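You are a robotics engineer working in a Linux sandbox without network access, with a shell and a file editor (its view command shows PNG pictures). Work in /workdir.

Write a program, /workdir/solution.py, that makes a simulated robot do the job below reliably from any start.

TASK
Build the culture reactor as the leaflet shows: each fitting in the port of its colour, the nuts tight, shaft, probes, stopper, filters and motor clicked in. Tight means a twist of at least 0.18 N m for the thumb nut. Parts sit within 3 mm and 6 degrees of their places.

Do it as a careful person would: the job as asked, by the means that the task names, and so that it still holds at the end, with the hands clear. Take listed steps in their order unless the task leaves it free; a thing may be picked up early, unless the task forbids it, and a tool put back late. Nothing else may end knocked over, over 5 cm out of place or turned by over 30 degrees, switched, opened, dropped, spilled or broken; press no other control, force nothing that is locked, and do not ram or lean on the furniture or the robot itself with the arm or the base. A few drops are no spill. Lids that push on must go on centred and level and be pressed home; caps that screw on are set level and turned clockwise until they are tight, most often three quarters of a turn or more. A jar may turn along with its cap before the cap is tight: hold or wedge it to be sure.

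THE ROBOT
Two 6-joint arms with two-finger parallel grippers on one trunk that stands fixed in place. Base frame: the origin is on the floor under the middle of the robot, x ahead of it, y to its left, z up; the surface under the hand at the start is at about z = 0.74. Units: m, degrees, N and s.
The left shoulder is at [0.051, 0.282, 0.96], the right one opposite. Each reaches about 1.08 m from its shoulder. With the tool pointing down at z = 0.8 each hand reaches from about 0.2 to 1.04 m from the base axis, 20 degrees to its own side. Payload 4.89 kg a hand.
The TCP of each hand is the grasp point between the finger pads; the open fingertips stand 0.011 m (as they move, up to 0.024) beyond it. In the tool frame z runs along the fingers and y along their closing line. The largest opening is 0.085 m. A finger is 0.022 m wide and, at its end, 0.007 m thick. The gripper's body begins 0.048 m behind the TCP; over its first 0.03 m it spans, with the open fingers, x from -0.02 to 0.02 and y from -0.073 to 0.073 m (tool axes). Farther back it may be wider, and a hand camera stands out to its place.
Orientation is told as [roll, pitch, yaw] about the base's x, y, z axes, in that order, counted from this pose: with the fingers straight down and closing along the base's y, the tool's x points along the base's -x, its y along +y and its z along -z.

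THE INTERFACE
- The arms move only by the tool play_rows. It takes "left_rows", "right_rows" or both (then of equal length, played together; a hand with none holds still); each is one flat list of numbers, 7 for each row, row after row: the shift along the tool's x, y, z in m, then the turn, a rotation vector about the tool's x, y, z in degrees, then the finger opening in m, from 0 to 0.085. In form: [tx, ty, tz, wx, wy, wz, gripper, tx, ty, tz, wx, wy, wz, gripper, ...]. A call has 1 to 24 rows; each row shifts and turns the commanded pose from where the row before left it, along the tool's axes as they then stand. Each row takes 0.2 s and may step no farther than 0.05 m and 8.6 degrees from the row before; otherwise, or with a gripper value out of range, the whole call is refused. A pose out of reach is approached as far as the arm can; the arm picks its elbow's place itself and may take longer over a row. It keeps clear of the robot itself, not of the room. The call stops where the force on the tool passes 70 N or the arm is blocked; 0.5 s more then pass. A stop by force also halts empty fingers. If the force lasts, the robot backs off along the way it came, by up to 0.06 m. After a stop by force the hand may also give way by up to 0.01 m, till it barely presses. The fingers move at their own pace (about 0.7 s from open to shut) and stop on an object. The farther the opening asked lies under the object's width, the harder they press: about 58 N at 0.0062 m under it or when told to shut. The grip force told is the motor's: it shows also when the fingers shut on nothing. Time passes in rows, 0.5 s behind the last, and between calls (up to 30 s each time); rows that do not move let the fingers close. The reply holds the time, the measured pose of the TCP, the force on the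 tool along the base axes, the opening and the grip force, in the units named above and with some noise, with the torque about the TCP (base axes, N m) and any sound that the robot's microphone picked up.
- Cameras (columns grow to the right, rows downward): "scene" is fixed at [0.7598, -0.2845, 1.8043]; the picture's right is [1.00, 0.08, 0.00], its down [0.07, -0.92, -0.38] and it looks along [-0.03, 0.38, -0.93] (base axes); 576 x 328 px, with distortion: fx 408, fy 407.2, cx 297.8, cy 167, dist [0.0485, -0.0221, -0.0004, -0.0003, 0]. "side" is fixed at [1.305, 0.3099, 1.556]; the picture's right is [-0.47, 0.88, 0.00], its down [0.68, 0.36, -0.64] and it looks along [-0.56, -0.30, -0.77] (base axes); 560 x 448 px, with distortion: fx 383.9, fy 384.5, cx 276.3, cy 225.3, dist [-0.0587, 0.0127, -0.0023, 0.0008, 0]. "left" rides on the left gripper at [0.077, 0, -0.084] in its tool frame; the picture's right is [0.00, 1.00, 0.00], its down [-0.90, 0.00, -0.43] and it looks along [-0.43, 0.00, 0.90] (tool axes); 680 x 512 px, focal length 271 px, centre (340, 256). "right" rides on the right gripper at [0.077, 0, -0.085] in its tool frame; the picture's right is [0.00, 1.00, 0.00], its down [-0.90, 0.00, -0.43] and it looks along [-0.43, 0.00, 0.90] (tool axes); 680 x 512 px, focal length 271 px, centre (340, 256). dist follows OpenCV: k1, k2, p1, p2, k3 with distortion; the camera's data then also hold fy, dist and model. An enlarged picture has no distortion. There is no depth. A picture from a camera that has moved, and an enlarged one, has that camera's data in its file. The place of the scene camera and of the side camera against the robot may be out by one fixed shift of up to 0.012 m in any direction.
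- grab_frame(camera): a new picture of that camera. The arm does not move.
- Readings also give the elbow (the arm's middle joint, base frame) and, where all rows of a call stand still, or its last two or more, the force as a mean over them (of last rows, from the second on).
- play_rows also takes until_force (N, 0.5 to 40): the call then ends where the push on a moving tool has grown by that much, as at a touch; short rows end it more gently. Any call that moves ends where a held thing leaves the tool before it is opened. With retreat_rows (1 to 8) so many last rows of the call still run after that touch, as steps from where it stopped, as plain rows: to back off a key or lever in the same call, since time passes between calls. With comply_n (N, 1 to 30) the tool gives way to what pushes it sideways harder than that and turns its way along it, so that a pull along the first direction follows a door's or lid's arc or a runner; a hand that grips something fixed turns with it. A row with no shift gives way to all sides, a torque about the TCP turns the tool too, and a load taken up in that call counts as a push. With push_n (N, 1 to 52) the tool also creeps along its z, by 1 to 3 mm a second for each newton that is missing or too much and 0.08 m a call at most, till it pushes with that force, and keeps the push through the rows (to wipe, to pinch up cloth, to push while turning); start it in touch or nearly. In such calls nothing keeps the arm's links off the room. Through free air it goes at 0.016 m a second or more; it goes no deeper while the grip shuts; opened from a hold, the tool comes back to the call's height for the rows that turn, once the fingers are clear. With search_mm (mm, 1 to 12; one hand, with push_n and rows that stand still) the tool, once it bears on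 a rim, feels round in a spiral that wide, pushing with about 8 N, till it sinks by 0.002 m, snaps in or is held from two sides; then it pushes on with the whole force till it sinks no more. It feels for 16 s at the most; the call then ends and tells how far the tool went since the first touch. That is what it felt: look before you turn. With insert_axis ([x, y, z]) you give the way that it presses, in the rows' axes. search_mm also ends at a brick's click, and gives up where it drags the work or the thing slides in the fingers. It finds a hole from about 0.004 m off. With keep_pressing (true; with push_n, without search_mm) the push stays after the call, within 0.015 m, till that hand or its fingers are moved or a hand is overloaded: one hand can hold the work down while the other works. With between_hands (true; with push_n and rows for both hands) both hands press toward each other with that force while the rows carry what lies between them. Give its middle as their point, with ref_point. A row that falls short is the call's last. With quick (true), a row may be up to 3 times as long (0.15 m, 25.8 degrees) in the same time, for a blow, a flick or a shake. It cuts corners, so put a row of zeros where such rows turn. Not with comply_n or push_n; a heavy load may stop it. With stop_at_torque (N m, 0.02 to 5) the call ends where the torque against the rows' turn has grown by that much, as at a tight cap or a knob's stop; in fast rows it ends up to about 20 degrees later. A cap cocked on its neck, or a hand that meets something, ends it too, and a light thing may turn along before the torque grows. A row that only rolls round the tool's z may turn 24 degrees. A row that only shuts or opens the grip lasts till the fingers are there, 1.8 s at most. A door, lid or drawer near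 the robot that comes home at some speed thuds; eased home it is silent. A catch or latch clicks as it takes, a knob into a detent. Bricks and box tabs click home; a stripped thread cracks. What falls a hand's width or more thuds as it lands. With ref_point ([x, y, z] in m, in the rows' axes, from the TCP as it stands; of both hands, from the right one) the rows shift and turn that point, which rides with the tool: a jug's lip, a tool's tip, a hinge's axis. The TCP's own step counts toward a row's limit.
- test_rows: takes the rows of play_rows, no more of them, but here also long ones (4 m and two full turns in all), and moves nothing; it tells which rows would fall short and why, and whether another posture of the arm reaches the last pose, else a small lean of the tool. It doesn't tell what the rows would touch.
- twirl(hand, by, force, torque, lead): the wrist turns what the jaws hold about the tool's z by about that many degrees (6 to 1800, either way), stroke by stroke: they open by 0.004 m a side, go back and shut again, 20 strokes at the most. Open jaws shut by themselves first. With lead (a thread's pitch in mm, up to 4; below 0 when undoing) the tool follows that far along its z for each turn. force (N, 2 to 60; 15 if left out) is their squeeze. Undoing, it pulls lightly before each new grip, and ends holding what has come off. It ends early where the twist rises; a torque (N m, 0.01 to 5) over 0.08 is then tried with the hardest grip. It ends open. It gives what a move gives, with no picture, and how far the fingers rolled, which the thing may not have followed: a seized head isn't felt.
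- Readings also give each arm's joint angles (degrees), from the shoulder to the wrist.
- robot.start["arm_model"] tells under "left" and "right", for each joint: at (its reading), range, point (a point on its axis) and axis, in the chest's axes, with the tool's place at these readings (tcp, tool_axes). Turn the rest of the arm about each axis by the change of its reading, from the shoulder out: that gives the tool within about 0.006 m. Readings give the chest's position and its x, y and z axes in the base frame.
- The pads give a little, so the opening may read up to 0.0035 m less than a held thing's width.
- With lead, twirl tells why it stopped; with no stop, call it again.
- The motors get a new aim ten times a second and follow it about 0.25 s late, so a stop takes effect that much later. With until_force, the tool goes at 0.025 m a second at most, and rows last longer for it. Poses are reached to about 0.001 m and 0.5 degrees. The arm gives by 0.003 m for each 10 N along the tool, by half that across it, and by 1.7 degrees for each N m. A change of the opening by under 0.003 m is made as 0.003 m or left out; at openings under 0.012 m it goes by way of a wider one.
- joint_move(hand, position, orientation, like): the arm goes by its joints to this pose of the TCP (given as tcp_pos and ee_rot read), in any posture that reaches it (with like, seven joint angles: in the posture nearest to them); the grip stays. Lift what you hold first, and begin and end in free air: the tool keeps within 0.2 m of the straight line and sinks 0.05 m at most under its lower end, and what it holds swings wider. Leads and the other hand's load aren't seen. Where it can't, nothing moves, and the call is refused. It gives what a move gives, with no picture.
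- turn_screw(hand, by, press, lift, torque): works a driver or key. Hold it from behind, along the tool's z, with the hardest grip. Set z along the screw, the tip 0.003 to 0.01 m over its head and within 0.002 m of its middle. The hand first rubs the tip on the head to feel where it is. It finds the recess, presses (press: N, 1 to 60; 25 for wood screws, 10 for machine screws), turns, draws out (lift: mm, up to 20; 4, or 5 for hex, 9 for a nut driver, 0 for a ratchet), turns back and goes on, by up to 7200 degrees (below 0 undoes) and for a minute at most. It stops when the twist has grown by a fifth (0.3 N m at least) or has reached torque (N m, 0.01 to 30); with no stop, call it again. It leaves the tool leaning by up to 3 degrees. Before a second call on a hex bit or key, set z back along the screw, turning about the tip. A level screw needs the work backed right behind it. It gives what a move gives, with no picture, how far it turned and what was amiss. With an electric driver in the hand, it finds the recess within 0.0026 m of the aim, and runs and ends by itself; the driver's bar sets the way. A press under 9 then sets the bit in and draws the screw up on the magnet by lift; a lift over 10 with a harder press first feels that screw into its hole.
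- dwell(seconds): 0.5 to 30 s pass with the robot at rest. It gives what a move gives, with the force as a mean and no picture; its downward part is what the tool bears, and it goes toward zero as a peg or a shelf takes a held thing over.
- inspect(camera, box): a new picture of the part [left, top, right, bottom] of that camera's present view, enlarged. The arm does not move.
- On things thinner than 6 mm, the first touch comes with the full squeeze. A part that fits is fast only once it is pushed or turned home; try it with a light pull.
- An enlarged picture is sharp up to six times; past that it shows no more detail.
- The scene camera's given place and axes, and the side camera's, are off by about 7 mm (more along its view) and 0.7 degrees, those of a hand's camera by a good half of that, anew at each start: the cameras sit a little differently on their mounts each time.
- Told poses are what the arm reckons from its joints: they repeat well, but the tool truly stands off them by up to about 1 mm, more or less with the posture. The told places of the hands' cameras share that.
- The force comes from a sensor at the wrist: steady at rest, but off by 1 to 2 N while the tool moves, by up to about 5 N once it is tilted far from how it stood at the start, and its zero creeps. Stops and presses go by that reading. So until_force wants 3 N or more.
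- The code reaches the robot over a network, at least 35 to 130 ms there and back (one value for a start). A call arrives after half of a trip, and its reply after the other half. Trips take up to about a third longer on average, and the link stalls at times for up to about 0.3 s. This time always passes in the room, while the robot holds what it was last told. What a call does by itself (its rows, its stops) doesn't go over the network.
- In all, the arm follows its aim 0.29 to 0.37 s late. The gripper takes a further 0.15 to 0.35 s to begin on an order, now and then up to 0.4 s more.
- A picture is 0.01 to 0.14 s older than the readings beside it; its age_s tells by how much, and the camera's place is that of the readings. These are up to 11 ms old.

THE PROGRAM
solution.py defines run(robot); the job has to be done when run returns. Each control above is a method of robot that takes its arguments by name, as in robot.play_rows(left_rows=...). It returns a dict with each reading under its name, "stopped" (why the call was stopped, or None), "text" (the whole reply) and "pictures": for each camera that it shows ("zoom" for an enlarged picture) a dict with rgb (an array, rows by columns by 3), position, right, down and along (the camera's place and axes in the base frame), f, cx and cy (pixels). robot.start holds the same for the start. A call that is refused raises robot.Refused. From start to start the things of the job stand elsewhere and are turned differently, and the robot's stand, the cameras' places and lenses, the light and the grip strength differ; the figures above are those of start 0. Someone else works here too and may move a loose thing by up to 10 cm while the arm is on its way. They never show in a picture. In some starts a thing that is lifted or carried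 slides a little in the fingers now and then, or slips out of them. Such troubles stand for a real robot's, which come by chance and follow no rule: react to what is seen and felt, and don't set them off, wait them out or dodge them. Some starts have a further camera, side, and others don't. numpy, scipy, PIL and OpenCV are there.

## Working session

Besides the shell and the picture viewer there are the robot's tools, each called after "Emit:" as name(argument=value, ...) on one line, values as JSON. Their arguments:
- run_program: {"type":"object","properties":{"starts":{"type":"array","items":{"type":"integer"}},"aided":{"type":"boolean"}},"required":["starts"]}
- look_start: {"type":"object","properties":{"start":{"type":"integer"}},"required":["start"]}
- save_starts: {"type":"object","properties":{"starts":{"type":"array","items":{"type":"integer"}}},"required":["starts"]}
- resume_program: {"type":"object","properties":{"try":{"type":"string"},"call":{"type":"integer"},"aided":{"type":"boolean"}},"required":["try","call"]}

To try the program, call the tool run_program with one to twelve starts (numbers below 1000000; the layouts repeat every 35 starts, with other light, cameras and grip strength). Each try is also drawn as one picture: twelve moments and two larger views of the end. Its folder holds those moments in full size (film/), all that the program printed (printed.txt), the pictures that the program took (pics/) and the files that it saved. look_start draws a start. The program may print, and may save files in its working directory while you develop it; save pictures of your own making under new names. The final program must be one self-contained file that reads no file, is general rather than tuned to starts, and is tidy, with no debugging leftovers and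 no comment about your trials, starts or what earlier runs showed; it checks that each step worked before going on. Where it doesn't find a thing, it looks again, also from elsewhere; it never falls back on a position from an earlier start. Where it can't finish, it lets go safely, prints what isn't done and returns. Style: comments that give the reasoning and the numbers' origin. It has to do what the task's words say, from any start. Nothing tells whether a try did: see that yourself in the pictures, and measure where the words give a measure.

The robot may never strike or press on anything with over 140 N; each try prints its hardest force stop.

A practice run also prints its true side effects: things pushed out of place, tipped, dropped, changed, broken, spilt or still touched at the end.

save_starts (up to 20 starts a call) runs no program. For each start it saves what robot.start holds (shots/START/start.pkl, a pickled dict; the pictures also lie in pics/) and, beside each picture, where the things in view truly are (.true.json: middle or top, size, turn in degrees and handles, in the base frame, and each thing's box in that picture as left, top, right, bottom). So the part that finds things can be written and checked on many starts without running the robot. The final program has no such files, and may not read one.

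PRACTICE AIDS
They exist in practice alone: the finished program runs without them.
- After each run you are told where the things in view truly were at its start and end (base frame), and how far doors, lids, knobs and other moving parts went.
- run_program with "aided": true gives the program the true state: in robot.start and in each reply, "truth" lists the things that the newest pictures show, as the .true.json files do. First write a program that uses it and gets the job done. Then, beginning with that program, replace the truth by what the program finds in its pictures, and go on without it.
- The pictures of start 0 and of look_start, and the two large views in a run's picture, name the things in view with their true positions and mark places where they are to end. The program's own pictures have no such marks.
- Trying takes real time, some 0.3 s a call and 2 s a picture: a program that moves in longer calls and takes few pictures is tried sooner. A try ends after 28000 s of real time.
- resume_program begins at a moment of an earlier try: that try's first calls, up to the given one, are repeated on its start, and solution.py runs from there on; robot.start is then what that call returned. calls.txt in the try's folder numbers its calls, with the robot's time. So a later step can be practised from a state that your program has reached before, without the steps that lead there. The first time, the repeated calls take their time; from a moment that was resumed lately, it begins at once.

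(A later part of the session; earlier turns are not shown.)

```bash
cd /workdir/dev; cat p4_arm.py
```

```text
from p3_vision import *


# ---------------------------------------------------------------- one arm

class Trouble(Exception):
    """A step went wrong; it can be tried again after a new look."""


OPEN = 0.085
CAMERA = pose((0.077, 0, -0.084), np.array([[0, -0.903, -0.43], [1, 0, 0], [0, -0.43, 0.903]]))  # in the tool
PICTURE, FOCAL = np.array([680, 512]), 271
CRUISE = 1.12  # TCP height that passes over everything; the leaflet, the tallest thing, ends at 1.0
TIGHT, ROOMY = 3 * MM, 15 * MM  # room to keep when going straight up or down, and when travelling


def viewpoint(point, yaw, lean, off, distance):
    """The hand's pose from which the camera sees the point at that distance, `off` degrees from the tool's z
    toward the fingers."""
    axes = hand_axes(yaw, lean)
    ray = axes @ turn((0, 1, 0), -off) @ UP
    return pose(point - distance * ray - axes @ CAMERA[:3, 3], axes)


class Arm:
    def __init__(self, robot, side, world):
        self.robot, self.side, self.world = robot, side, world
        self.sign = 1 if side == 'left' else -1
        self.linkage = Linkage((0.06, 0.42 * self.sign, 0.96))  # the first joint, from robot.start["arm_model"]
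        self.home = pose((0.32, 0.55 * self.sign, 1.15), hand_axes(0))  # out of the other arm's way
        self.camera_fix, self.calibrated = np.eye(4), False  # how the camera sits off its told place
        self.held, self.hold = None, None  # the part in the fingers and its pose in the tool's frame
        self.heard, self.sag = '', np.zeros(6)
        self.read(robot.start)
        self.aim, self.grip = self.at, min(self.opening, OPEN)  # what the arm was last told

    def read(self, reply):
        axes = Rotation.from_euler('xyz', reply[self.side + '_ee_rot'], degrees=True).as_matrix() @ FINGERS_DOWN
        self.at = pose(reply[self.side + '_tcp_pos'], axes)
        self.force, self.torque = (np.array(reply[f'{self.side}_wrist_{what}']) for what in ('force', 'torque'))
        self.opening = reply[self.side + '_opening']
        self.heard += ' '.join(text for text in reply.get('text', '').split('\n') if 'heard' in text)
        if self.held:
            self.held.T = self.at @ self.hold
        return reply

    # ---- moving

    def play(self, path=(), grip=None, still=0, step=0.04, degrees=8.2, **options):
        """Runs through the poses in rows of at most that step and turn. Gives the reason of an early stop."""
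        self.grip = self.grip if grip is None else float(np.clip(grip, 0, OPEN))
        fine = [T for A, B in zip([self.aim, *path], path) for T in line(A, B, step / 4, degrees / 4)]
        rows, stopped = [], None
        for T, following in itertools.zip_longest(fine, fine[1:]):
            farther = np.full(6, np.inf) if following is None else motion(self.aim, following)
            if np.linalg.norm(farther[:3]) > step or np.linalg.norm(farther[3:]) > degrees:
                rows.append([*motion(self.aim, T), self.grip])
                self.aim = T
        rows += [[0] * 6 + [self.grip]] * still
        for k in range(0, len(rows), 24):
            flat = [round(float(value), 7) for row in rows[k:k + 24] for value in row]
            stopped = self.read(self.robot.play_rows(**{self.side + '_rows': flat}, **options))['stopped']
            if stopped:
                break
        if stopped: log('    stop', mm(self.at[:3, 3]), 'aim', dm(self.at, self.aim)[0], self.force, self.torque, stopped[:90])  # dev
        if stopped or 'push_n' in options:
            self.aim = self.at
        if self.held and (self.opening < self.held.kind.narrowest - 4 * MM or 'left the tool' in (stopped or '')):
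            thing, self.held = self.held, None
            thing.T, thing.kind, thing.lost = standing(*thing.middle[:2]), KINDS[thing.name], True
            raise Trouble(f'the {thing.name} slipped out of the fingers')
        return stopped

    def move(self, path=(), **options):
        stopped = self.play(path, **options)
        if stopped:
            raise Trouble(stopped)

    def steer(self, T, **options):
        """Goes straight to a pose near by, allowing for how far the arm stands off its aim. Part of that is
        the joints' play, which comes out differently each time, so it is averaged over the last moves."""
        self.sag = (self.sag + motion(self.at, self.aim)) / 2
        log('    off', *dm(self.aim, self.at))  # dev
        return self.play([T @ pose(self.sag[:3], turn(self.sag[3:], np.linalg.norm(self.sag[3:])))], still=1, **options)

    def room(self, path, opening, ignore=()):
        """For each pose, how far the hand, its load and the wrist stay from everything else."""
        ignore = [*ignore, self.held]
        elbow, fore, first, second = self.linkage.chain(self.linkage.joints(path)[0])[0]
        # Forearm and wrist are tubes 80 mm across, whose caps stand out a little beyond the joints.
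        tubes = [(fore, elbow, (0.1, 0.2, 0.3, 0.45, 0.6)), (fore, first, (-0.15, 0.25, 0.65)),
                 (first, second, (-0.15, 0.3, 0.7, 1.15)), (second, path[:, :3, 3], (-0.08,))]
        balls = np.stack([a + k * (b - a) for a, b, shares in tubes for k in shares], 1)
        room = self.world.clearance(balls, ignore, 0.07).min(1) - 0.05
        return np.minimum(room, self.world.room(hand_shape(round(opening / MM)), path, ignore))

    def laden_room(self, path, opening):
        if not self.held:
            return self.room(path, opening)
        return np.minimum(self.room(path, self.opening), self.world.room(self.held.shape, path @ self.hold, [self.held]))

    def climb(self, T, z):
        """The poses from T up to that height, drawing back toward the shoulder only as far as the reach demands."""
        back = unit((self.linkage.foot - T[:3, 3]) * (1, 1, 0))
        path = np.tile(T, (max(math.ceil((z - T[2, 3]) / 0.01), 0) + 1, 1, 1))
        path[:, 2, 3] += 0.01 * np.arange(len(path))
        for k in range(1, len(path)):
            reached = self.linkage.joints(path[k:])[1]
            if reached.all():
                break
            if not reached[0]:
                steps = np.tile(path[k], (14, 1, 1))
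                steps[:, :3, 3] += np.outer(np.arange(1, 15) * 2 * MM, back)
                reached = self.linkage.joints(steps)[1]
                if not reached.any():
                    return path[:k]
                path[k:, :2, 3] = steps[reached.argmax(), :2, 3]
        return path

    def open_above(self, T, opening, ignore=(), least=TIGHT):
        """Whether the hand can come down to the pose from above."""
        path = self.climb(T, CRUISE)
        return all(self.room(part, opening, ignore).min() > least for part in (path[1:6], path[6:14], path[14::2]) if len(part))

    def go(self, T, grip=None):
        """Goes up, across and down to the pose, as low as leaves room. Empty fingers change their opening
        on the way across."""
        grip = self.grip if grip is None or self.held else grip
        top = max(self.aim[2, 3], T[2, 3])
        for z in (0, *np.arange(top, max(top, CRUISE) + 0.15, 0.04)):
            up, down = self.climb(self.aim, z), self.climb(T, z)
            across = self.linkage.sweep(up[-1], down[-1])
            openings = np.linspace(grip, self.grip, 1 + math.ceil(abs(grip - self.grip) / 0.025))
            if any(self.laden_room(across[::-2], opening).min() < ROOMY for opening in openings):
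                continue
            rooms = self.laden_room(up[::2], self.grip), self.laden_room(down[::2], grip)
            if all(room.min() > min(TIGHT / 2, room[0] - 1 * MM) for room in rooms):
                self.move(up[1:], step=0.03)
                self.move(across, grip=grip, step=0.025 if self.held else 0.04)  # what slips is not flung far
                self.move(down[-2::-1], step=0.03)
                self.sag = np.zeros(6)
                return
        raise Trouble('there is no clear way for the hand')

    def rise(self, by):
        """Rises out of a touch, and forgets what the touch may have left between the arm's aim and its place."""
        self.move(self.climb(self.aim, self.aim[2, 3] + by)[1:], step=0.02, still=1)
        log('    risen', *dm(self.aim, self.at))  # dev
        self.aim = self.at

    def park(self):
        if np.abs(self.aim - self.home).max() > 0.01:
            self.go(self.home)

    # ---- looking

    def picture(self, box):
        reply = self.robot.inspect(camera=self.side, box=[int(round(edge)) for edge in box])
        return View(reply['pictures']['zoom'], self)

    def look(self, point, radius):
        """An enlarged picture that holds a ball of that radius round the point. It is taken once the arm is at
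        rest, since a picture is older than the readings that tell the camera's place."""
        self.move(still=1)
        seen = apply(inverse(self.at @ CAMERA @ self.camera_fix), point)
        slant = np.linalg.norm(seen) / seen[2]  # things look stretched toward the picture's border
        half = PICTURE / 2 * np.clip(radius * FOCAL * slant / seen[2] / (PICTURE[1] / 2), 1 / 6, 1)
        middle = np.clip(seen[:2] / seen[2] * FOCAL + PICTURE / 2, half, PICTURE - half)
        return self.picture([*(middle - half), *(middle + half)])

    def sees(self, path, point, ignore):
        """From which of the poses the camera has a free line to the point."""
        eyes = (path @ CAMERA)[:, :3, 3]
        sight = point + unit(eyes - point)[:, None] * np.arange(0.012, 0.15, 0.006)[:, None]
        return self.world.clearance(sight, [*ignore, self.held], 0.01).min(1) > 3 * MM

    def peer(self, thing, point, radius, distance, yaw=None, slant=10):
        """Goes to where the camera sees the point from about that distance, yaw and slant, and takes a picture."""
        yaw = bearing(-self.aim[:3, 0]) if yaw is None else yaw
        choices = np.array(list(itertools.product(range(0, 360, 15), (-20, 0, 20, 35), (0, 10, 25), (1, 1.4, 2))))
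        poses = np.array([viewpoint(point, y, lean, off, distance * far) for y, lean, off, far in choices])
        y, lean, off, far = choices.T
        cost = np.abs(wrap(y - yaw)) / 6 + np.abs(lean) + np.abs(lean + off - slant) + 50 * far
        cost += 100 * ~self.sees(poses, point, [thing])
        order = [k for k in np.argsort(cost) if self.linkage.joints(poses[k])[1][0]]
        for k in order[:200]:
            if self.laden_room(poses[k:k + 1], OPEN)[0] > ROOMY and self.open_above(poses[k], OPEN):
                self.go(poses[k], grip=OPEN)  # open fingers hide the least
                return self.look(point, radius)
        raise Trouble(f'the camera cannot be brought to the {thing.name}')
```

```bash
cd /workdir/dev; cat p6_hand.py
```

```text
from p5_survey import *


# ---------------------------------------------------------------- handling one part

PAD = 11 * MM  # half a finger's width
ALL_ROUND = range(0, 360, 10)
LEANS = (0, 12, 22, 30, 38, 45, 52, 60, 75, 90, 105, 120)  # between the fingers and the part's axis
SLACK, RELEASE = 9 * MM, 7 * MM  # how much wider than the part the fingers are when they come and when they leave
HOVER = 30 * MM  # how high over its seat's mouth a part waits while it is looked at
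FINE = (1.2 * MM, 0.6 * MM, 0.3 * MM)  # distances over which edges are sought in close pictures
TWIST = 0.18  # N m: what the task calls tight
PRESENT = 0.3  # least agreement of a part that is really there; a bare bench gives about 0.1
CLEAR = 0.45  # below this, a part that is there may still lie otherwise than thought


class Seat:
    """Where a part belongs: its pose in the host's frame (no host: the bench), how far it slides in, and how
    far short of the end the hand lets go of it."""

    def __init__(self, host, local, depth=0, short=0):
        self.host, self.local, self.depth, self.short = host, local, depth * MM, short * MM

    @property
    def T(self):
        return self.host.T @ self.local if self.host else self.local

    @property
    def mouth(self):
        return self.T[:3, 3] + self.depth * UP


def grasps(thing, steepest):
    """Poses of the hand in the part's frame, those most nearly along its axis first, and the part's frames to
    try them in: all round if it stands, else those that have the hand more or less on top."""
    kind, lows, flip = thing.kind, thing.kind.lows, np.eye(4)
    lying = 25 < thing.tilt < 155
    frames = spins(thing.T, bearing(-thing.T[2, :3]) + np.array([0, -8, 8, -15, 15, -22, 22, -30, 30]) if lying else ALL_ROUND)
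    if thing.tilt >= 155:  # on its head, it is taken from the other end
        lows, flip = [5 * MM], pose(kind.length * UP, turn((0, 1, 0), 180))
    closed, floor = hand_shape(round(kind.width / MM) + 1), thing.foot[2] + 2 * MM
    for lean, low in itertools.product(LEANS, lows):
        sin, cos = math.sin(math.radians(lean)), abs(math.cos(math.radians(lean)))
        # How far the pads' leading corner passes the axis. On a lying part the tips have to stay off the bench,
        # and a shallow grasp lets the hand roll toward one finger.
        passes = [PAD * cos + 12 * MM * sin]
        if lying:
            spare = apply(frames[0], (12 * MM * sin, 0, low + PAD * sin))[2] - floor
            spare -= PAD * abs(math.cos(math.radians(lean - thing.tilt + 90)))
            deepest = passes[0] + min(spare, 0) / math.sin(math.radians(thing.tilt))
            passes = [deepest] * bool(deepest > 2 * MM) + [4 * MM] * bool(deepest > 5.5 * MM)
            passes += [7 * MM] * bool(deepest < 5.5 * MM and thing.perched)  # where it juts out over an edge
        for beyond, axes in itertools.product(passes, [hand_axes(180, -lean), hand_axes(0, lean)][:2 if lean else 1]):
            grasp = flip @ pose((beyond - PAD * cos, 0, low + PAD * sin) - tip_length(kind.width) * axes[:, 2], axes)
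            x, _, z = apply(inverse(grasp), kind.core).T
            borne = ((np.abs(x) < PAD) & (z < tip_length(kind.width) - 1 * MM)).sum()  # mm of it between the pads
            clear = closed.distance(apply(inverse(grasp), kind.shape.skin), MM).min() > 0
            if borne >= 4 and clear and angle(grasp[:3, 2], -UP) < steepest + 1:
                yield frames, grasp


def way_out(thing):
    """How far a part must be lifted straight up: 40 mm off the bench, and 125 out of a hole and past its neighbours."""
    return 0.125 if thing.name in RACK and thing.tilt < 25 or thing.middle[2] > TABLE + 0.03 else 0.04


class Hand(Arm):
    def __init__(self, *basics):
        super().__init__(*basics)
        self.shunned = []  # poses in which the hand failed to take a part
        self.pressed = []  # the parts that it has pressed on
        self.misses = 0  # how often it has set out to put in the part that it holds

    # ---- choosing grasps

    def stances(self, frames, grasp, opening, rise, thing, point=None, least=TIGHT):
        """Those of the part's frames in which the hand can take up the grasp and rise from it, best first:
        with more room, a free sight of the point, and less turning of the wrist."""
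        if not len(frames):
            return
        poses = frames @ grasp
        joints, able = self.linkage.joints(poses)
        able &= self.linkage.joints(raised(poses, rise))[1] & (poses[:, 2, 2] < -0.45)
        for T in self.shunned:
            able &= (np.abs(poses - T)[:, :3] > [0.25, 0.25, 0.25, 0.01]).any((1, 2))
        if not able.any():
            return
        frames, poses, joints = frames[able], poses[able], joints[able]
        room = self.room(poses, opening, [thing])
        merit = np.minimum(room, 8 * MM) - 0.5 * MM * np.abs(joints[:, 5] - self.linkage.joints(self.aim)[0][0, 5])
        merit -= 1 * MM * (np.abs(joints[:, 5]) > 2.7) + 1 * MM * (joints[:, 2] < 0.35)  # near the joints' ends
        if point is not None:
            merit += 3 * MM * self.sees(raised(poses, rise), point, [thing])
        for k in np.argsort(-merit):
            if room[k] > least and self.open_above(poses[k], opening, [thing], least):
                yield frames[k]

    def stance(self, *conditions, **more):
        return next(self.stances(*conditions, **more), None)

    def takes(self, thing, steepest=180):
        """The grasps in which the hand can take the part from where it is."""
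        least = TIGHT / 2 if thing.perched else TIGHT  # the tips have to come close to what it lies on
        for frames, grasp in grasps(thing, steepest):
            starts = self.stances(frames, grasp, thing.kind.width + SLACK, way_out(thing), thing, thing.middle, least)
            for frame in itertools.islice(starts, None if thing.kind.keyed else 1):
                yield inverse(thing.T) @ frame @ grasp

    def puts(self, thing, grasp, seat, least=TIGHT):
        """The part's frame at the seat in which the hand can best let go of it, or None."""
        frames = spins(raised(seat.T, seat.short), [0] if thing.kind.keyed else ALL_ROUND)
        rise = seat.depth - seat.short + HOVER
        return self.stance(frames, grasp, thing.kind.width + RELEASE, rise, thing, seat.mouth, least)

    def plan(self, thing, seat, steepest):
        """A grasp that serves both where the part is and at the seat, or None."""
        return next((grasp for grasp in self.takes(thing, steepest) if self.puts(thing, grasp, seat) is not None), None)

    # ---- taking a part

    def miss(self, thing, why):
        """Gives up on the part's place, and on that of the rack or holder that it stood in."""
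        thing.lost = True
        if thing.carrier and not thing.carrier.kind and thing.carrier.name != 'base':
            thing.carrier.lost = True
        raise Trouble(why)

    def fit(self, thing, views, poses, reach):
        """Fits a part that rests somewhere to close pictures, and gives it with its agreement. It may lean a little
        where it stands in a hole."""
        others = self.world.apart_from(thing)
        seen = fit_part(thing.name, poses, views, others, reach)
        refine({seen: freedom(2 * MM, 0.2 * MM, 3, 0.7 if thing.carrier else 0)}, views, others, FINE)
        return seen, agreement(seen, views[-1:], others)[0][0] * possible(seen, others)

    def accept(self, thing, seen, score, view):
        log('fit', thing.name, mm(seen.middle), 'by', mm(seen.middle - thing.middle), 'tilt %.1f' % seen.tilt, 'agree %.2f' % score, (seen, view))  # dev
        if score < PRESENT:
            self.miss(thing, f'the {thing.name} is not where it was')
        thing.T = seen.T

    def examine(self, thing):
        """Measures the part from above, and gives the picture. End-on, a rod looks much like the hole that it
        stands in, so it is seen from a slant."""
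        radius, kind = thing.shape.ball[1], thing.kind
        view = self.peer(thing, thing.middle, radius + 14 * MM, radius + 0.16, slant=30 if thing.carrier else 10)
        yaws = (-4, 0, 4) if kind.keyed or thing.tilt > 5 else range(0, kind.period or 1, 15)
        poses = [pose(thing.middle, turn(UP, yaw)) @ pose(-thing.middle) @ thing.T for yaw in yaws]
        seen, score = self.fit(thing, [view], poses, (6 if thing.carrier else 12) * MM)
        if not thing.carrier and not kind.keyed:  # from close by, it may plainly rest in another way than thought
            other, better = self.fit(thing, [view], poses_on(thing.foot, kind, kind.rests), 12 * MM)
            log('  rests %.2f %.2f' % (score, better), 'differ %.0f' % angle(other.T[:3, 2], seen.T[:3, 2]))  # dev
            if better > score + (0.01 if min(seen.tilt, other.tilt) > 45 else 0.04):  # a filter's two ends differ little
                seen, score = other, better
            if PRESENT / 2 < score < CLEAR and self.scrutinise([thing], thing.foot):
                return view
        self.accept(thing, seen, score, view)
        return view

    def scrutinise(self, things, place):
        """Looks at the place from three sides for any of the parts, resting or else leaning in any way on what
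        is there. Tells whether it found one."""
        others, yaw = self.world.apart_from(*things), bearing(place - self.linkage.foot)
        reach = max(22 * MM, *[thing.kind.length / 2 + 8 * MM for thing in things])
        radius = reach + max(thing.shape.ball[1] for thing in things)
        views = [self.peer(things[0], place + 0.015 * UP, radius, 0.15 + radius, yaw + aside, 25) for aside in (0, 110, -110)]
        levels = [shelf[0, 2] for shelf in self.world.shelves() if abs(shelf[0, 2] - place[2]) < 0.05
                  and cv2.pointPolygonTest(cv2.convexHull(shelf[:, :2].astype(np.float32)), place[:2], True) > -reach]
        best = 0, None, None
        for leaning in (False, True):
            for thing, z in itertools.product({t.name: t for t in things}.values(), levels):
                tilts = range(8, 180, 8 if thing.shape.ball[1] > 0.03 else 16) if leaning else thing.kind.rests
                seen = fit_part(thing.name, poses_on((*place[:2], z), thing.kind, tilts), views, others, reach, leaning)
                refine({seen: freedom(1 * MM, 1 * MM * leaning, 3, 3 * leaning)}, views, others, FINE)
                score = loose_agreement(seen, views, others, 1 * MM) * possible(seen, others)
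                log('  scrutiny', thing.name, leaning, mm(seen.middle), 'tilt %.0f agree %.2f' % (seen.tilt, score))  # dev
                best = max(best, (score - 0.03 * leaning, thing, seen), key=lambda trial: trial[0])
            if best[0] > CLEAR + 0.1:
                break
        score, thing, seen = best
        log('scrutinised', mm(place), '%.2f' % score, *[(seen, view) for view in views if seen])  # dev
        if score > CLEAR - 0.05:
            thing.T, thing.carrier, thing.lost = seen.T, None, False
        return score > CLEAR - 0.05

    def close_on(self, thing):
        self.move(grip=0, still=2)
        if not thing.kind.narrowest - 3 * MM < self.opening < thing.kind.width + 1 * MM:  # the pads give a little
            log('  opening', mm(self.opening))  # dev
            self.move(grip=thing.kind.width + SLACK, still=1)
            self.rise(0.04)
            self.miss(thing, f'the fingers did not close on the {thing.name} as they should')

    def pick(self, thing, grasp, view):
        kind = thing.kind
        self.shunned.append(thing.T @ grasp)
        self.go(raised(thing.T @ grasp, 0.04), grip=kind.width + SLACK)
        views = [view, self.look(thing.middle, thing.shape.ball[1] + 6 * MM)]
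        self.accept(thing, *self.fit(thing, views, [thing.T], 3 * MM), views[1])
        if any(self.steer(raised(thing.T @ grasp, height), until_force=7) for height in (12 * MM, 0)):
            if not thing.perched or (self.at - thing.T @ grasp)[2, 3] > 2 * MM:  # else it was only what the part lies on
                self.rise(0.04)
                self.miss(thing, f'the fingers met something on their way to the {thing.name}')
            self.play([raised(self.at, 0.5 * MM)])
        self.close_on(thing)
        log('grip', mm(self.opening), dm(thing.T @ grasp, self.at), self.force)  # dev
        # The pads centre the part between them and lay its axis along their faces.
        hold = inverse(self.at) @ thing.T
        square = Rotation.align_vectors([hold[:3, 2] * (1, 0, 1)], [hold[:3, 2]])[0].as_matrix()
        rotation = square @ hold[:3, :3]
        self.hold = pose(apply(hold, kind.touched) * (1, 0, 1) - rotation @ kind.touched, rotation)
        self.held, self.heard, self.misses, thing.carrier = thing, '', 0, None
        self.shunned.clear()
        self.lift(way_out(thing))

    def lift(self, height):
        """Lifts the held part straight up or, from under something, after the shortest sidestep that frees it."""
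        start, ways = raised(self.aim, 3 * MM), []
        for length, way in [(0, 0), *itertools.product((5, 10, 20, 40, 70), range(0, 360, 20))] * (self.held.tilt > 15):
            aside = shifted(start, length * MM * heading(way))
            path = np.concatenate([line(start, aside), line(aside, raised(aside, height))])
            ways.append((self.laden_room(path, self.opening).min() - length * MM / 100, aside))
            if ways[-1][0] > -1 * MM:
                break
        if len(ways) > 1:
            log('  sidestep', dm(start, max(ways, key=lambda way: way[0])[1])[0], mm([ways[0][0], max(w[0] for w in ways)]))  # dev
            self.play([start, max(ways, key=lambda way: way[0])[1]], step=0.005, until_force=10)
        self.rise(height)

    # ---- putting it in

    def study_hold(self):
        """Measures how the part sits in the fingers. One picture tells little of its distance from the camera, so
        the part is taken to be near where it was gripped, unless it has plainly slid or swung: tells which."""
        thing, others, kind = self.held, self.world.apart_from(self.held), self.held.kind
        view = self.look(thing.middle, thing.shape.ball[1] + 8 * MM)
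        (x, y, z), pivot = self.at[:3, :3].T, apply(thing.T, kind.touched)
        across, step = np.cross(y, thing.T[:3, 2]), math.degrees(1.4 * MM / thing.shape.ball[1])

        def best(T, shifts, tolerance):
            """The larger a change, the more clearly it has to show: by 0.005 for each degree or mm."""
            way = np.linalg.norm(apply(T, kind.touched) + shifts - pivot, axis=1) / MM
            scores = agreement(thing.moved(T), [view], others, shifts, tolerance)[0]
            scores -= 0.005 * (angle(T[:3, 2], thing.T[:3, 2]) + way)
            return scores.max(), shifted(T, shifts[scores.argmax()])

        def fitted(T, slide, swing):
            trial = thing.moved(T)
            columns = [[*shift, 0, 0, 0] for shift in (slide * x, 0.4 * MM * y, slide * z)]
            columns += [[*np.cross(w, trial.middle - pivot), *w] for w in np.radians([swing * y, swing * across, 3 * T[:3, 2]])]
< truncated lines 251-252 >
...), 0.4 * MM)

        def search(poses, shifts, count, *freedoms):
            trials = sorted((best(T, shifts, 0.6 * MM) for T in poses), key=lambda trial: -trial[0])
            return max((fitted(T, *freedoms) for T in [thing.T, *[T for _, T in trials[:count]]]), key=lambda fit: fit[0])
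        slides = shift_grid(0.01, 0.8 * MM, x, z)
        spun = spins(thing.T, np.arange(-24, 25, round(2 * step)) if kind.period else [0])
        if kind.keyed:  # too many turns to try each with every swing
            spun = [thing.T, max(spun, key=lambda T: best(T, slides, 1.2 * MM)[0])]
        slid = search([pose(pivot, turn(y, swing) @ turn(across, roll)) @ pose(-pivot) @ T for T in spun
                       for swing in np.arange(-16, 16, step) for roll in (-step, 0, step)], slides, 8, 2 * MM, 4)
        kept = search([thing.T], shift_grid(1.6 * MM, 0.4 * MM, *view.T[:3, :2].T), 1, 0.4 * MM, 1.2)
        changed = slid[0] > kept[0] + 0.06
        log('hold', '%.2f' % kept[0], dm(thing.T, kept[1]), 'SLID' if changed else 'slid', '%.2f' % slid[0], dm(thing.T, slid[1]), (thing.moved((slid if changed else kept)[1]), view))  # dev
        thing.T = (slid if changed else kept)[1]
        self.hold = inverse(self.at) @ thing.T
        return changed

    def sight(self, seat):
        """Corrects the host's place by what shows round the mouth of the seat, from the posture in which the
        part goes in; the arm's own errors are then the same in the picture and in the move."""
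        host, others = self.world.whole(seat.host)
        view = self.look(seat.mouth, max(0.028, 1.3 * self.held.shape.box[1, 0]))
        refine({host: freedom(1.5 * MM, yaw=0.3)}, [view], others, (2 * MM, *FINE))
        score, length = agreement(host, [view], others)
        log('sight', host.name, dm(seat.host.T, host.T), 'agree %.2f of %.0f' % (score[0], length / MM), (host, view))  # dev
        if score[0] > PRESENT:
            self.world.move(seat.host, host.T)
        elif length > 0.03:  # with less than that in view, the picture tells nothing either way
            self.world.one('rack' if seat.host.name == 'rack' else 'base').lost = True
            raise Trouble(f'the {host.name} is not where it was')

    def place(self, seat):
        """Takes the held part to the seat and slides it in as far as a light push goes. Gives its turn there."""
        thing = self.held
        self.misses += 1

        def above(height):
            return raised(seat.T @ spin @ inverse(self.hold), height)

        def gap():
            return thing.T[2, 3] - seat.T[2, 3] - seat.short
        for _ in range(2):
            frame = self.puts(thing, inverse(self.hold), seat, least=0.5 * MM)
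            if frame is None:
                raise Trouble(f'the {thing.name} cannot be put in as it is held')
            spin = inverse(raised(seat.T, seat.short)) @ frame
            self.go(above(seat.depth + HOVER))
            if not self.study_hold():
                break
        if seat.host:
            self.sight(seat)
        self.heard = ''
        for height in (seat.depth + 12 * MM, seat.depth + 3 * MM, seat.short - 2.5 * MM):
            stopped = self.steer(above(height), until_force=6)
            log('  down', mm(height), dm(above(0), self.at), self.force, stopped and 'STOP', self.heard)  # dev
            if stopped:
                break
        if seat.host and gap() > 4 * MM:
            self.push(8, search_mm=3.5)
            log('  SEARCH', dm(above(0), self.at), self.force, self.heard)  # dev
        if gap() > (4 if seat.host else 13) * MM and not self.clicked():
            self.rise(seat.depth - seat.short + HOVER - gap())
            raise Trouble(f'the {thing.name} did not go in')
        return spin

    def push(self, newtons, path=(), **options):
        """Pushes straight down, then eases off: the arm gives by 0.3 mm a newton, so its aim is that much too deep."""
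        down = [float(value) for value in -self.aim[2, :3]]
        if not self.play(path, still=0 if len(path) else 8, push_n=newtons, insert_axis=down, **options):
            log('    pushed', self.force)  # dev
            self.aim = raised(self.at, -0.3 * MM * newtons)
            self.play([self.at])

    def release(self, seat, spin):
        thing, self.held = self.held, None
        self.move(grip=thing.kind.width + RELEASE, still=1)
        thing.T, thing.carrier, thing.kind = seat.T @ spin, seat.host, KINDS[thing.name]
        self.rise(0.045)

    def clicked(self):
        return 'snap' in self.heard or 'click' in self.heard

    def press(self, thing):
        """Presses on the part's top with shut fingertips, harder each time, till it clicks. Push fits take up
        to 45 N by the task's description."""
        grasp = pose((0, 0, thing.kind.length + tip_length(0)), FINGERS_DOWN)
        frame = self.stance(spins(thing.T, ALL_ROUND), grasp, 0, 0.02, thing)
        if frame is None:
            raise Trouble(f'the top of the {thing.name} cannot be reached')
        top = frame @ grasp
        self.go(raised(top, 0.02), grip=0)
        self.steer(raised(top, 8 * MM))
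        if not self.steer(raised(top, -5 * MM), until_force=5):
            self.rise(0.04)
            self.miss(thing, f'the top of the {thing.name} was not felt')
        log('  touch', dm(top, self.at), self.force, self.heard)  # dev
        for newtons in (20, 35, 50):
            if not self.clicked():
                self.push(newtons)
                log('  press', newtons, dm(top, self.at), self.force, self.heard)  # dev
        self.pressed.append(thing)
        self.rise(0.03)
        self.move(grip=thing.kind.width + RELEASE, still=1)

    def confirm(self, thing, seat):
        """Makes sure by a picture, if need be by a second one from the side, that the part sits in its seat."""
        top, radius = apply(thing.T, (0, 0, thing.kind.length - 8 * MM)), max(0.025, 1.2 * thing.shape.box[1, 0])
        others = self.world.apart_from(thing)
        shifts = np.arange(-2 * MM, seat.depth + 2 * MM, 0.5 * MM)[:, None] * UP
        poses, views = spins(thing.T, range(0, thing.kind.period % 360 or 1, 10)), [self.look(top, radius)]
        for second in (False, True):
            if second:
                views.append(self.peer(thing, top, radius, 0.16, bearing(-self.aim[:3, 0]) + 90, slant=30))
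            seen = thing.moved(best_poses(thing, poses, views, others, shifts, 0.6 * MM)[0])
            refine({seen: freedom(0.5 * MM, 1 * MM, 2, 0.5)}, views, others, FINE)
            there, high = agreement(seen, views, others)[0][0] > PRESENT, seen.T[2, 3] - seat.T[2, 3]
            log('confirm', thing.name, mm(seen.T[:3, 3] - seat.T[:3, 3]), 'agree %.2f' % agreement(seen, views, others)[0][0], (seen, views[-1]))  # dev
            if there and high < 2.5 * MM:
                return
        if there:
            thing.T, thing.carrier = seen.T, None
            raise Trouble(f'the {thing.name} sits {high / MM:.0f} mm too high')
        thing.lost = True
        raise Trouble(f'the {thing.name} is not in its seat')

    # ---- the nuts, and things that have to be slid

    def tighten(self, nut):
        """Screws the nut down in strokes of the wrist, with the tool's axis on the stud."""
        grasp = pose((0, 0, 7 * MM + tip_length(nut.kind.width)), FINGERS_DOWN)
        opening = nut.kind.width + 8 * MM
        start = nut.T @ grasp
        roll = math.degrees(self.linkage.joints(start)[0][0, 5])
        sweep = spins(start, roll + np.arange(-156, 157, 12))  # clockwise, from one end of the joint to the other
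        clear = self.linkage.joints(sweep)[1] & (self.room(sweep, opening, [nut, nut.carrier]) > TIGHT)
        runs = [list(run) for free, run in itertools.groupby(range(len(sweep)), lambda k: clear[k]) if free]
        sweep = sweep[max(runs, key=len, default=[])]
        if len(sweep) < 5:
            raise Trouble('there is no room to turn the thumb nut')
        self.go(raised(sweep[0], 0.025), grip=opening)
        if any(self.steer(raised(sweep[0], height), until_force=7) for height in (12 * MM, 0)):
            self.rise(0.04)
            raise Trouble('the fingers met something on their way to the thumb nut')

        def reached():
            return np.abs(sweep[:, :3, 0] - self.aim[:3, 0]).sum(1).argmin()

        def rolls():
            """The sweep about the tool's z as it now stands: only rows that do nothing but roll may turn 24 degrees."""
            return spins(self.aim, 12 * (np.arange(len(sweep)) - reached()))
        # Fast strokes run it down till it drags on the gasket. From there it is turned step by step, till the
        # twist has three times read half as much again as what counts as tight; in the grip it jitters by 0.05.
        snug, proofs = False, 0
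        for _ in range(math.ceil(9 * 360 / 12 / (len(sweep) - 1))):  # the thread is 6 turns long
            idle = self.torque[2]
            self.close_on(nut)
            snug = snug or self.play(rolls()[1:], degrees=23.9, stop_at_torque=0.1)
            twists = []  # dev
            for T in rolls()[reached() + 1:]:
                self.move([T], degrees=23.9, still=2)
                proofs += self.torque[2] - idle > 1.5 * TWIST
                twists.append('%.2f' % (self.torque[2] - idle))  # dev
                if proofs == 3:
                    break
            log('  stroke', len(sweep), mm(self.opening), dm(nut.T @ grasp, self.at)[0], *twists)  # dev
            self.move(grip=opening, still=1)
            if proofs == 3:
                break
            self.move(rolls()[:reached()][::-1], degrees=23.9, still=2)
        self.rise(0.04)
        if proofs < 3:
            raise Trouble('the thumb nut did not get tight')

    def drag(self, base, shift):
        """Slides the base over the bench by its vessel's wall, at its leading side so that it does not swing round."""
        wall, opening = (VESSEL_OUTSIDE + VESSEL_INSIDE) / 2 * MM, 22 * MM
        grips = [(frame, pose((wall, 0, VESSEL_TOP * MM), hand_axes(yaw))) for frame in spins(base.T, ALL_ROUND) for yaw in (90, -90)]
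        for frame, grasp in sorted(grips, key=lambda grip: -grip[0][:3, 0] @ shift):
            ends = (frame, None), (shifted(frame, shift), base)
            if all(self.stance(end[None], grasp, opening, 0.04, ignore) is not None for end, ignore in ends):
                break
        else:
            raise Trouble('the base cannot be gripped')
        self.go(raised(frame @ grasp, 0.04), grip=opening)
        if any(self.steer(raised(frame @ grasp, height), until_force=7) for height in (0.026, 0)):
            self.rise(0.04)
            self.miss(base, 'the fingers met something on their way to the base')
        self.move(grip=0, still=2)
        before = self.at[:3, 3]
        self.play([shifted(self.aim, shift)], step=0.005, until_force=35)  # it slides at about 13 N
        log('drag', mm(shift), mm(self.at[:3, 3] - before), mm(self.opening), self.force)  # dev
        self.world.move(base, shifted(base.T, (self.at[:3, 3] - before) * (1, 1, 0)))
        self.aim = self.at
        self.move(grip=opening, still=3)
        self.rise(0.04)

    def pull(self, plate, shift):
        """Slides the head plate over the bench with shut fingertips pressed on its leading edge, which is some
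        60 mm nearer than its boss. Tells whether there was a way to."""
        edge = apply(plate.T, PLATE_TOP * MM * UP) + 0.056 * unit(shift)
        for lean, side in itertools.product(LEANS[:8], (1, -1)):
            axes = hand_axes(90 - 90 * side, lean * side)
            grasp = pose(PAD * math.sin(math.radians(lean)) * UP - tip_length(0) * axes[:, 2], axes)
            for frame in self.stances(spins(pose(edge), ALL_ROUND), grasp, 0, 0.02, plate):
                path = line(frame @ grasp, shifted(frame @ grasp, shift))
                if self.linkage.reaches(path) and self.room(path, 0, [plate]).min() > TIGHT and self.open_above(path[-1], 0, [plate]):
                    self.go(raised(frame @ grasp, 0.02), grip=0)
                    self.steer(raised(frame @ grasp, 8 * MM))
                    self.steer(raised(frame @ grasp, -3 * MM), until_force=5)
                    self.push(12, [shifted(self.aim, shift)], step=0.005)  # four times the plate's weight
                    self.rise(0.03)
                    plate.lost = True
                    return True
        return False

    def shove(self, thing, shift):
        """Pushes a part that cannot be gripped where it lies: with a finger's flat back, or with both fingers
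        a little apart, so that it stays before them. Where something stands close by, the fingers may meet the
        part off its middle or near its top. Tells whether there was a way to."""
        way, opening = unit(shift), min(thing.kind.width / 3, 9 * MM)
        side, body, half = np.cross(UP, way), thing.skin - thing.foot, 7.5 * MM + opening / 2
        corners = np.array(list(itertools.product((-PAD, 0, PAD), (-half, 0, half), [tip_length(opening)])))
        slants = sorted(itertools.product((0, 20, -20, 40, -40), (0, 20, -20, 35, -35)), key=lambda slant: math.hypot(*slant))
        axes = np.array([pose(rotation=hand_axes(bearing(way) + yaw, *slant)) for slant in slants for yaw in (0, 180, 90, 270)])
        tips = corners @ axes[:, :3, :3].transpose(0, 2, 1)
        axes[:, :3, 3] = -np.c_[tips[:, 4, :2], tips[..., 2].min(1)]
        for height, aside, back in itertools.product((4 * MM, body[:, 2].max() - 3.5 * MM), (0, 7 * MM, -7 * MM), (0.018, 0.032)):
            met = body[(np.abs(body @ side - aside) < 14 * MM) & (body[:, 2] > height)]
            if not len(met):
                continue
            starts = shifted(axes, thing.foot + ((met @ way).min() - back) * way + aside * side + height * UP)
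            starts = starts[self.linkage.joints(starts)[1] & (self.world.clearance(tips + starts[:, None, :3, 3], [], 0.01).min(1) > TIGHT)]
            for start in starts[self.room(starts, opening) > TIGHT][:8] if len(starts) else ():
                path = line(start, shifted(start, shift + (back - PAD) * way))
                if (self.linkage.reaches(path) and self.room(path, opening, [thing]).min() > TIGHT
                        and self.open_above(start, opening) and self.open_above(path[-1], opening, [thing])):
                    self.go(raised(start, 0.04), grip=opening)
                    if not self.steer(start, until_force=7):
                        self.play(path, step=0.005, until_force=7)
                    log('shoved', thing.name, mm(shift), mm([height, aside, back]), 'slant %.0f' % angle(-start[:3, 2], UP), dm(start, self.at)[0])  # dev
                    thing.T = shifted(thing.T, max((self.at - start)[:3, 3] @ way - back + PAD, 0) * way)
                    self.play([shifted(self.aim, -4 * MM * way)])
                    self.rise(0.04)
                    return True
        return False
```

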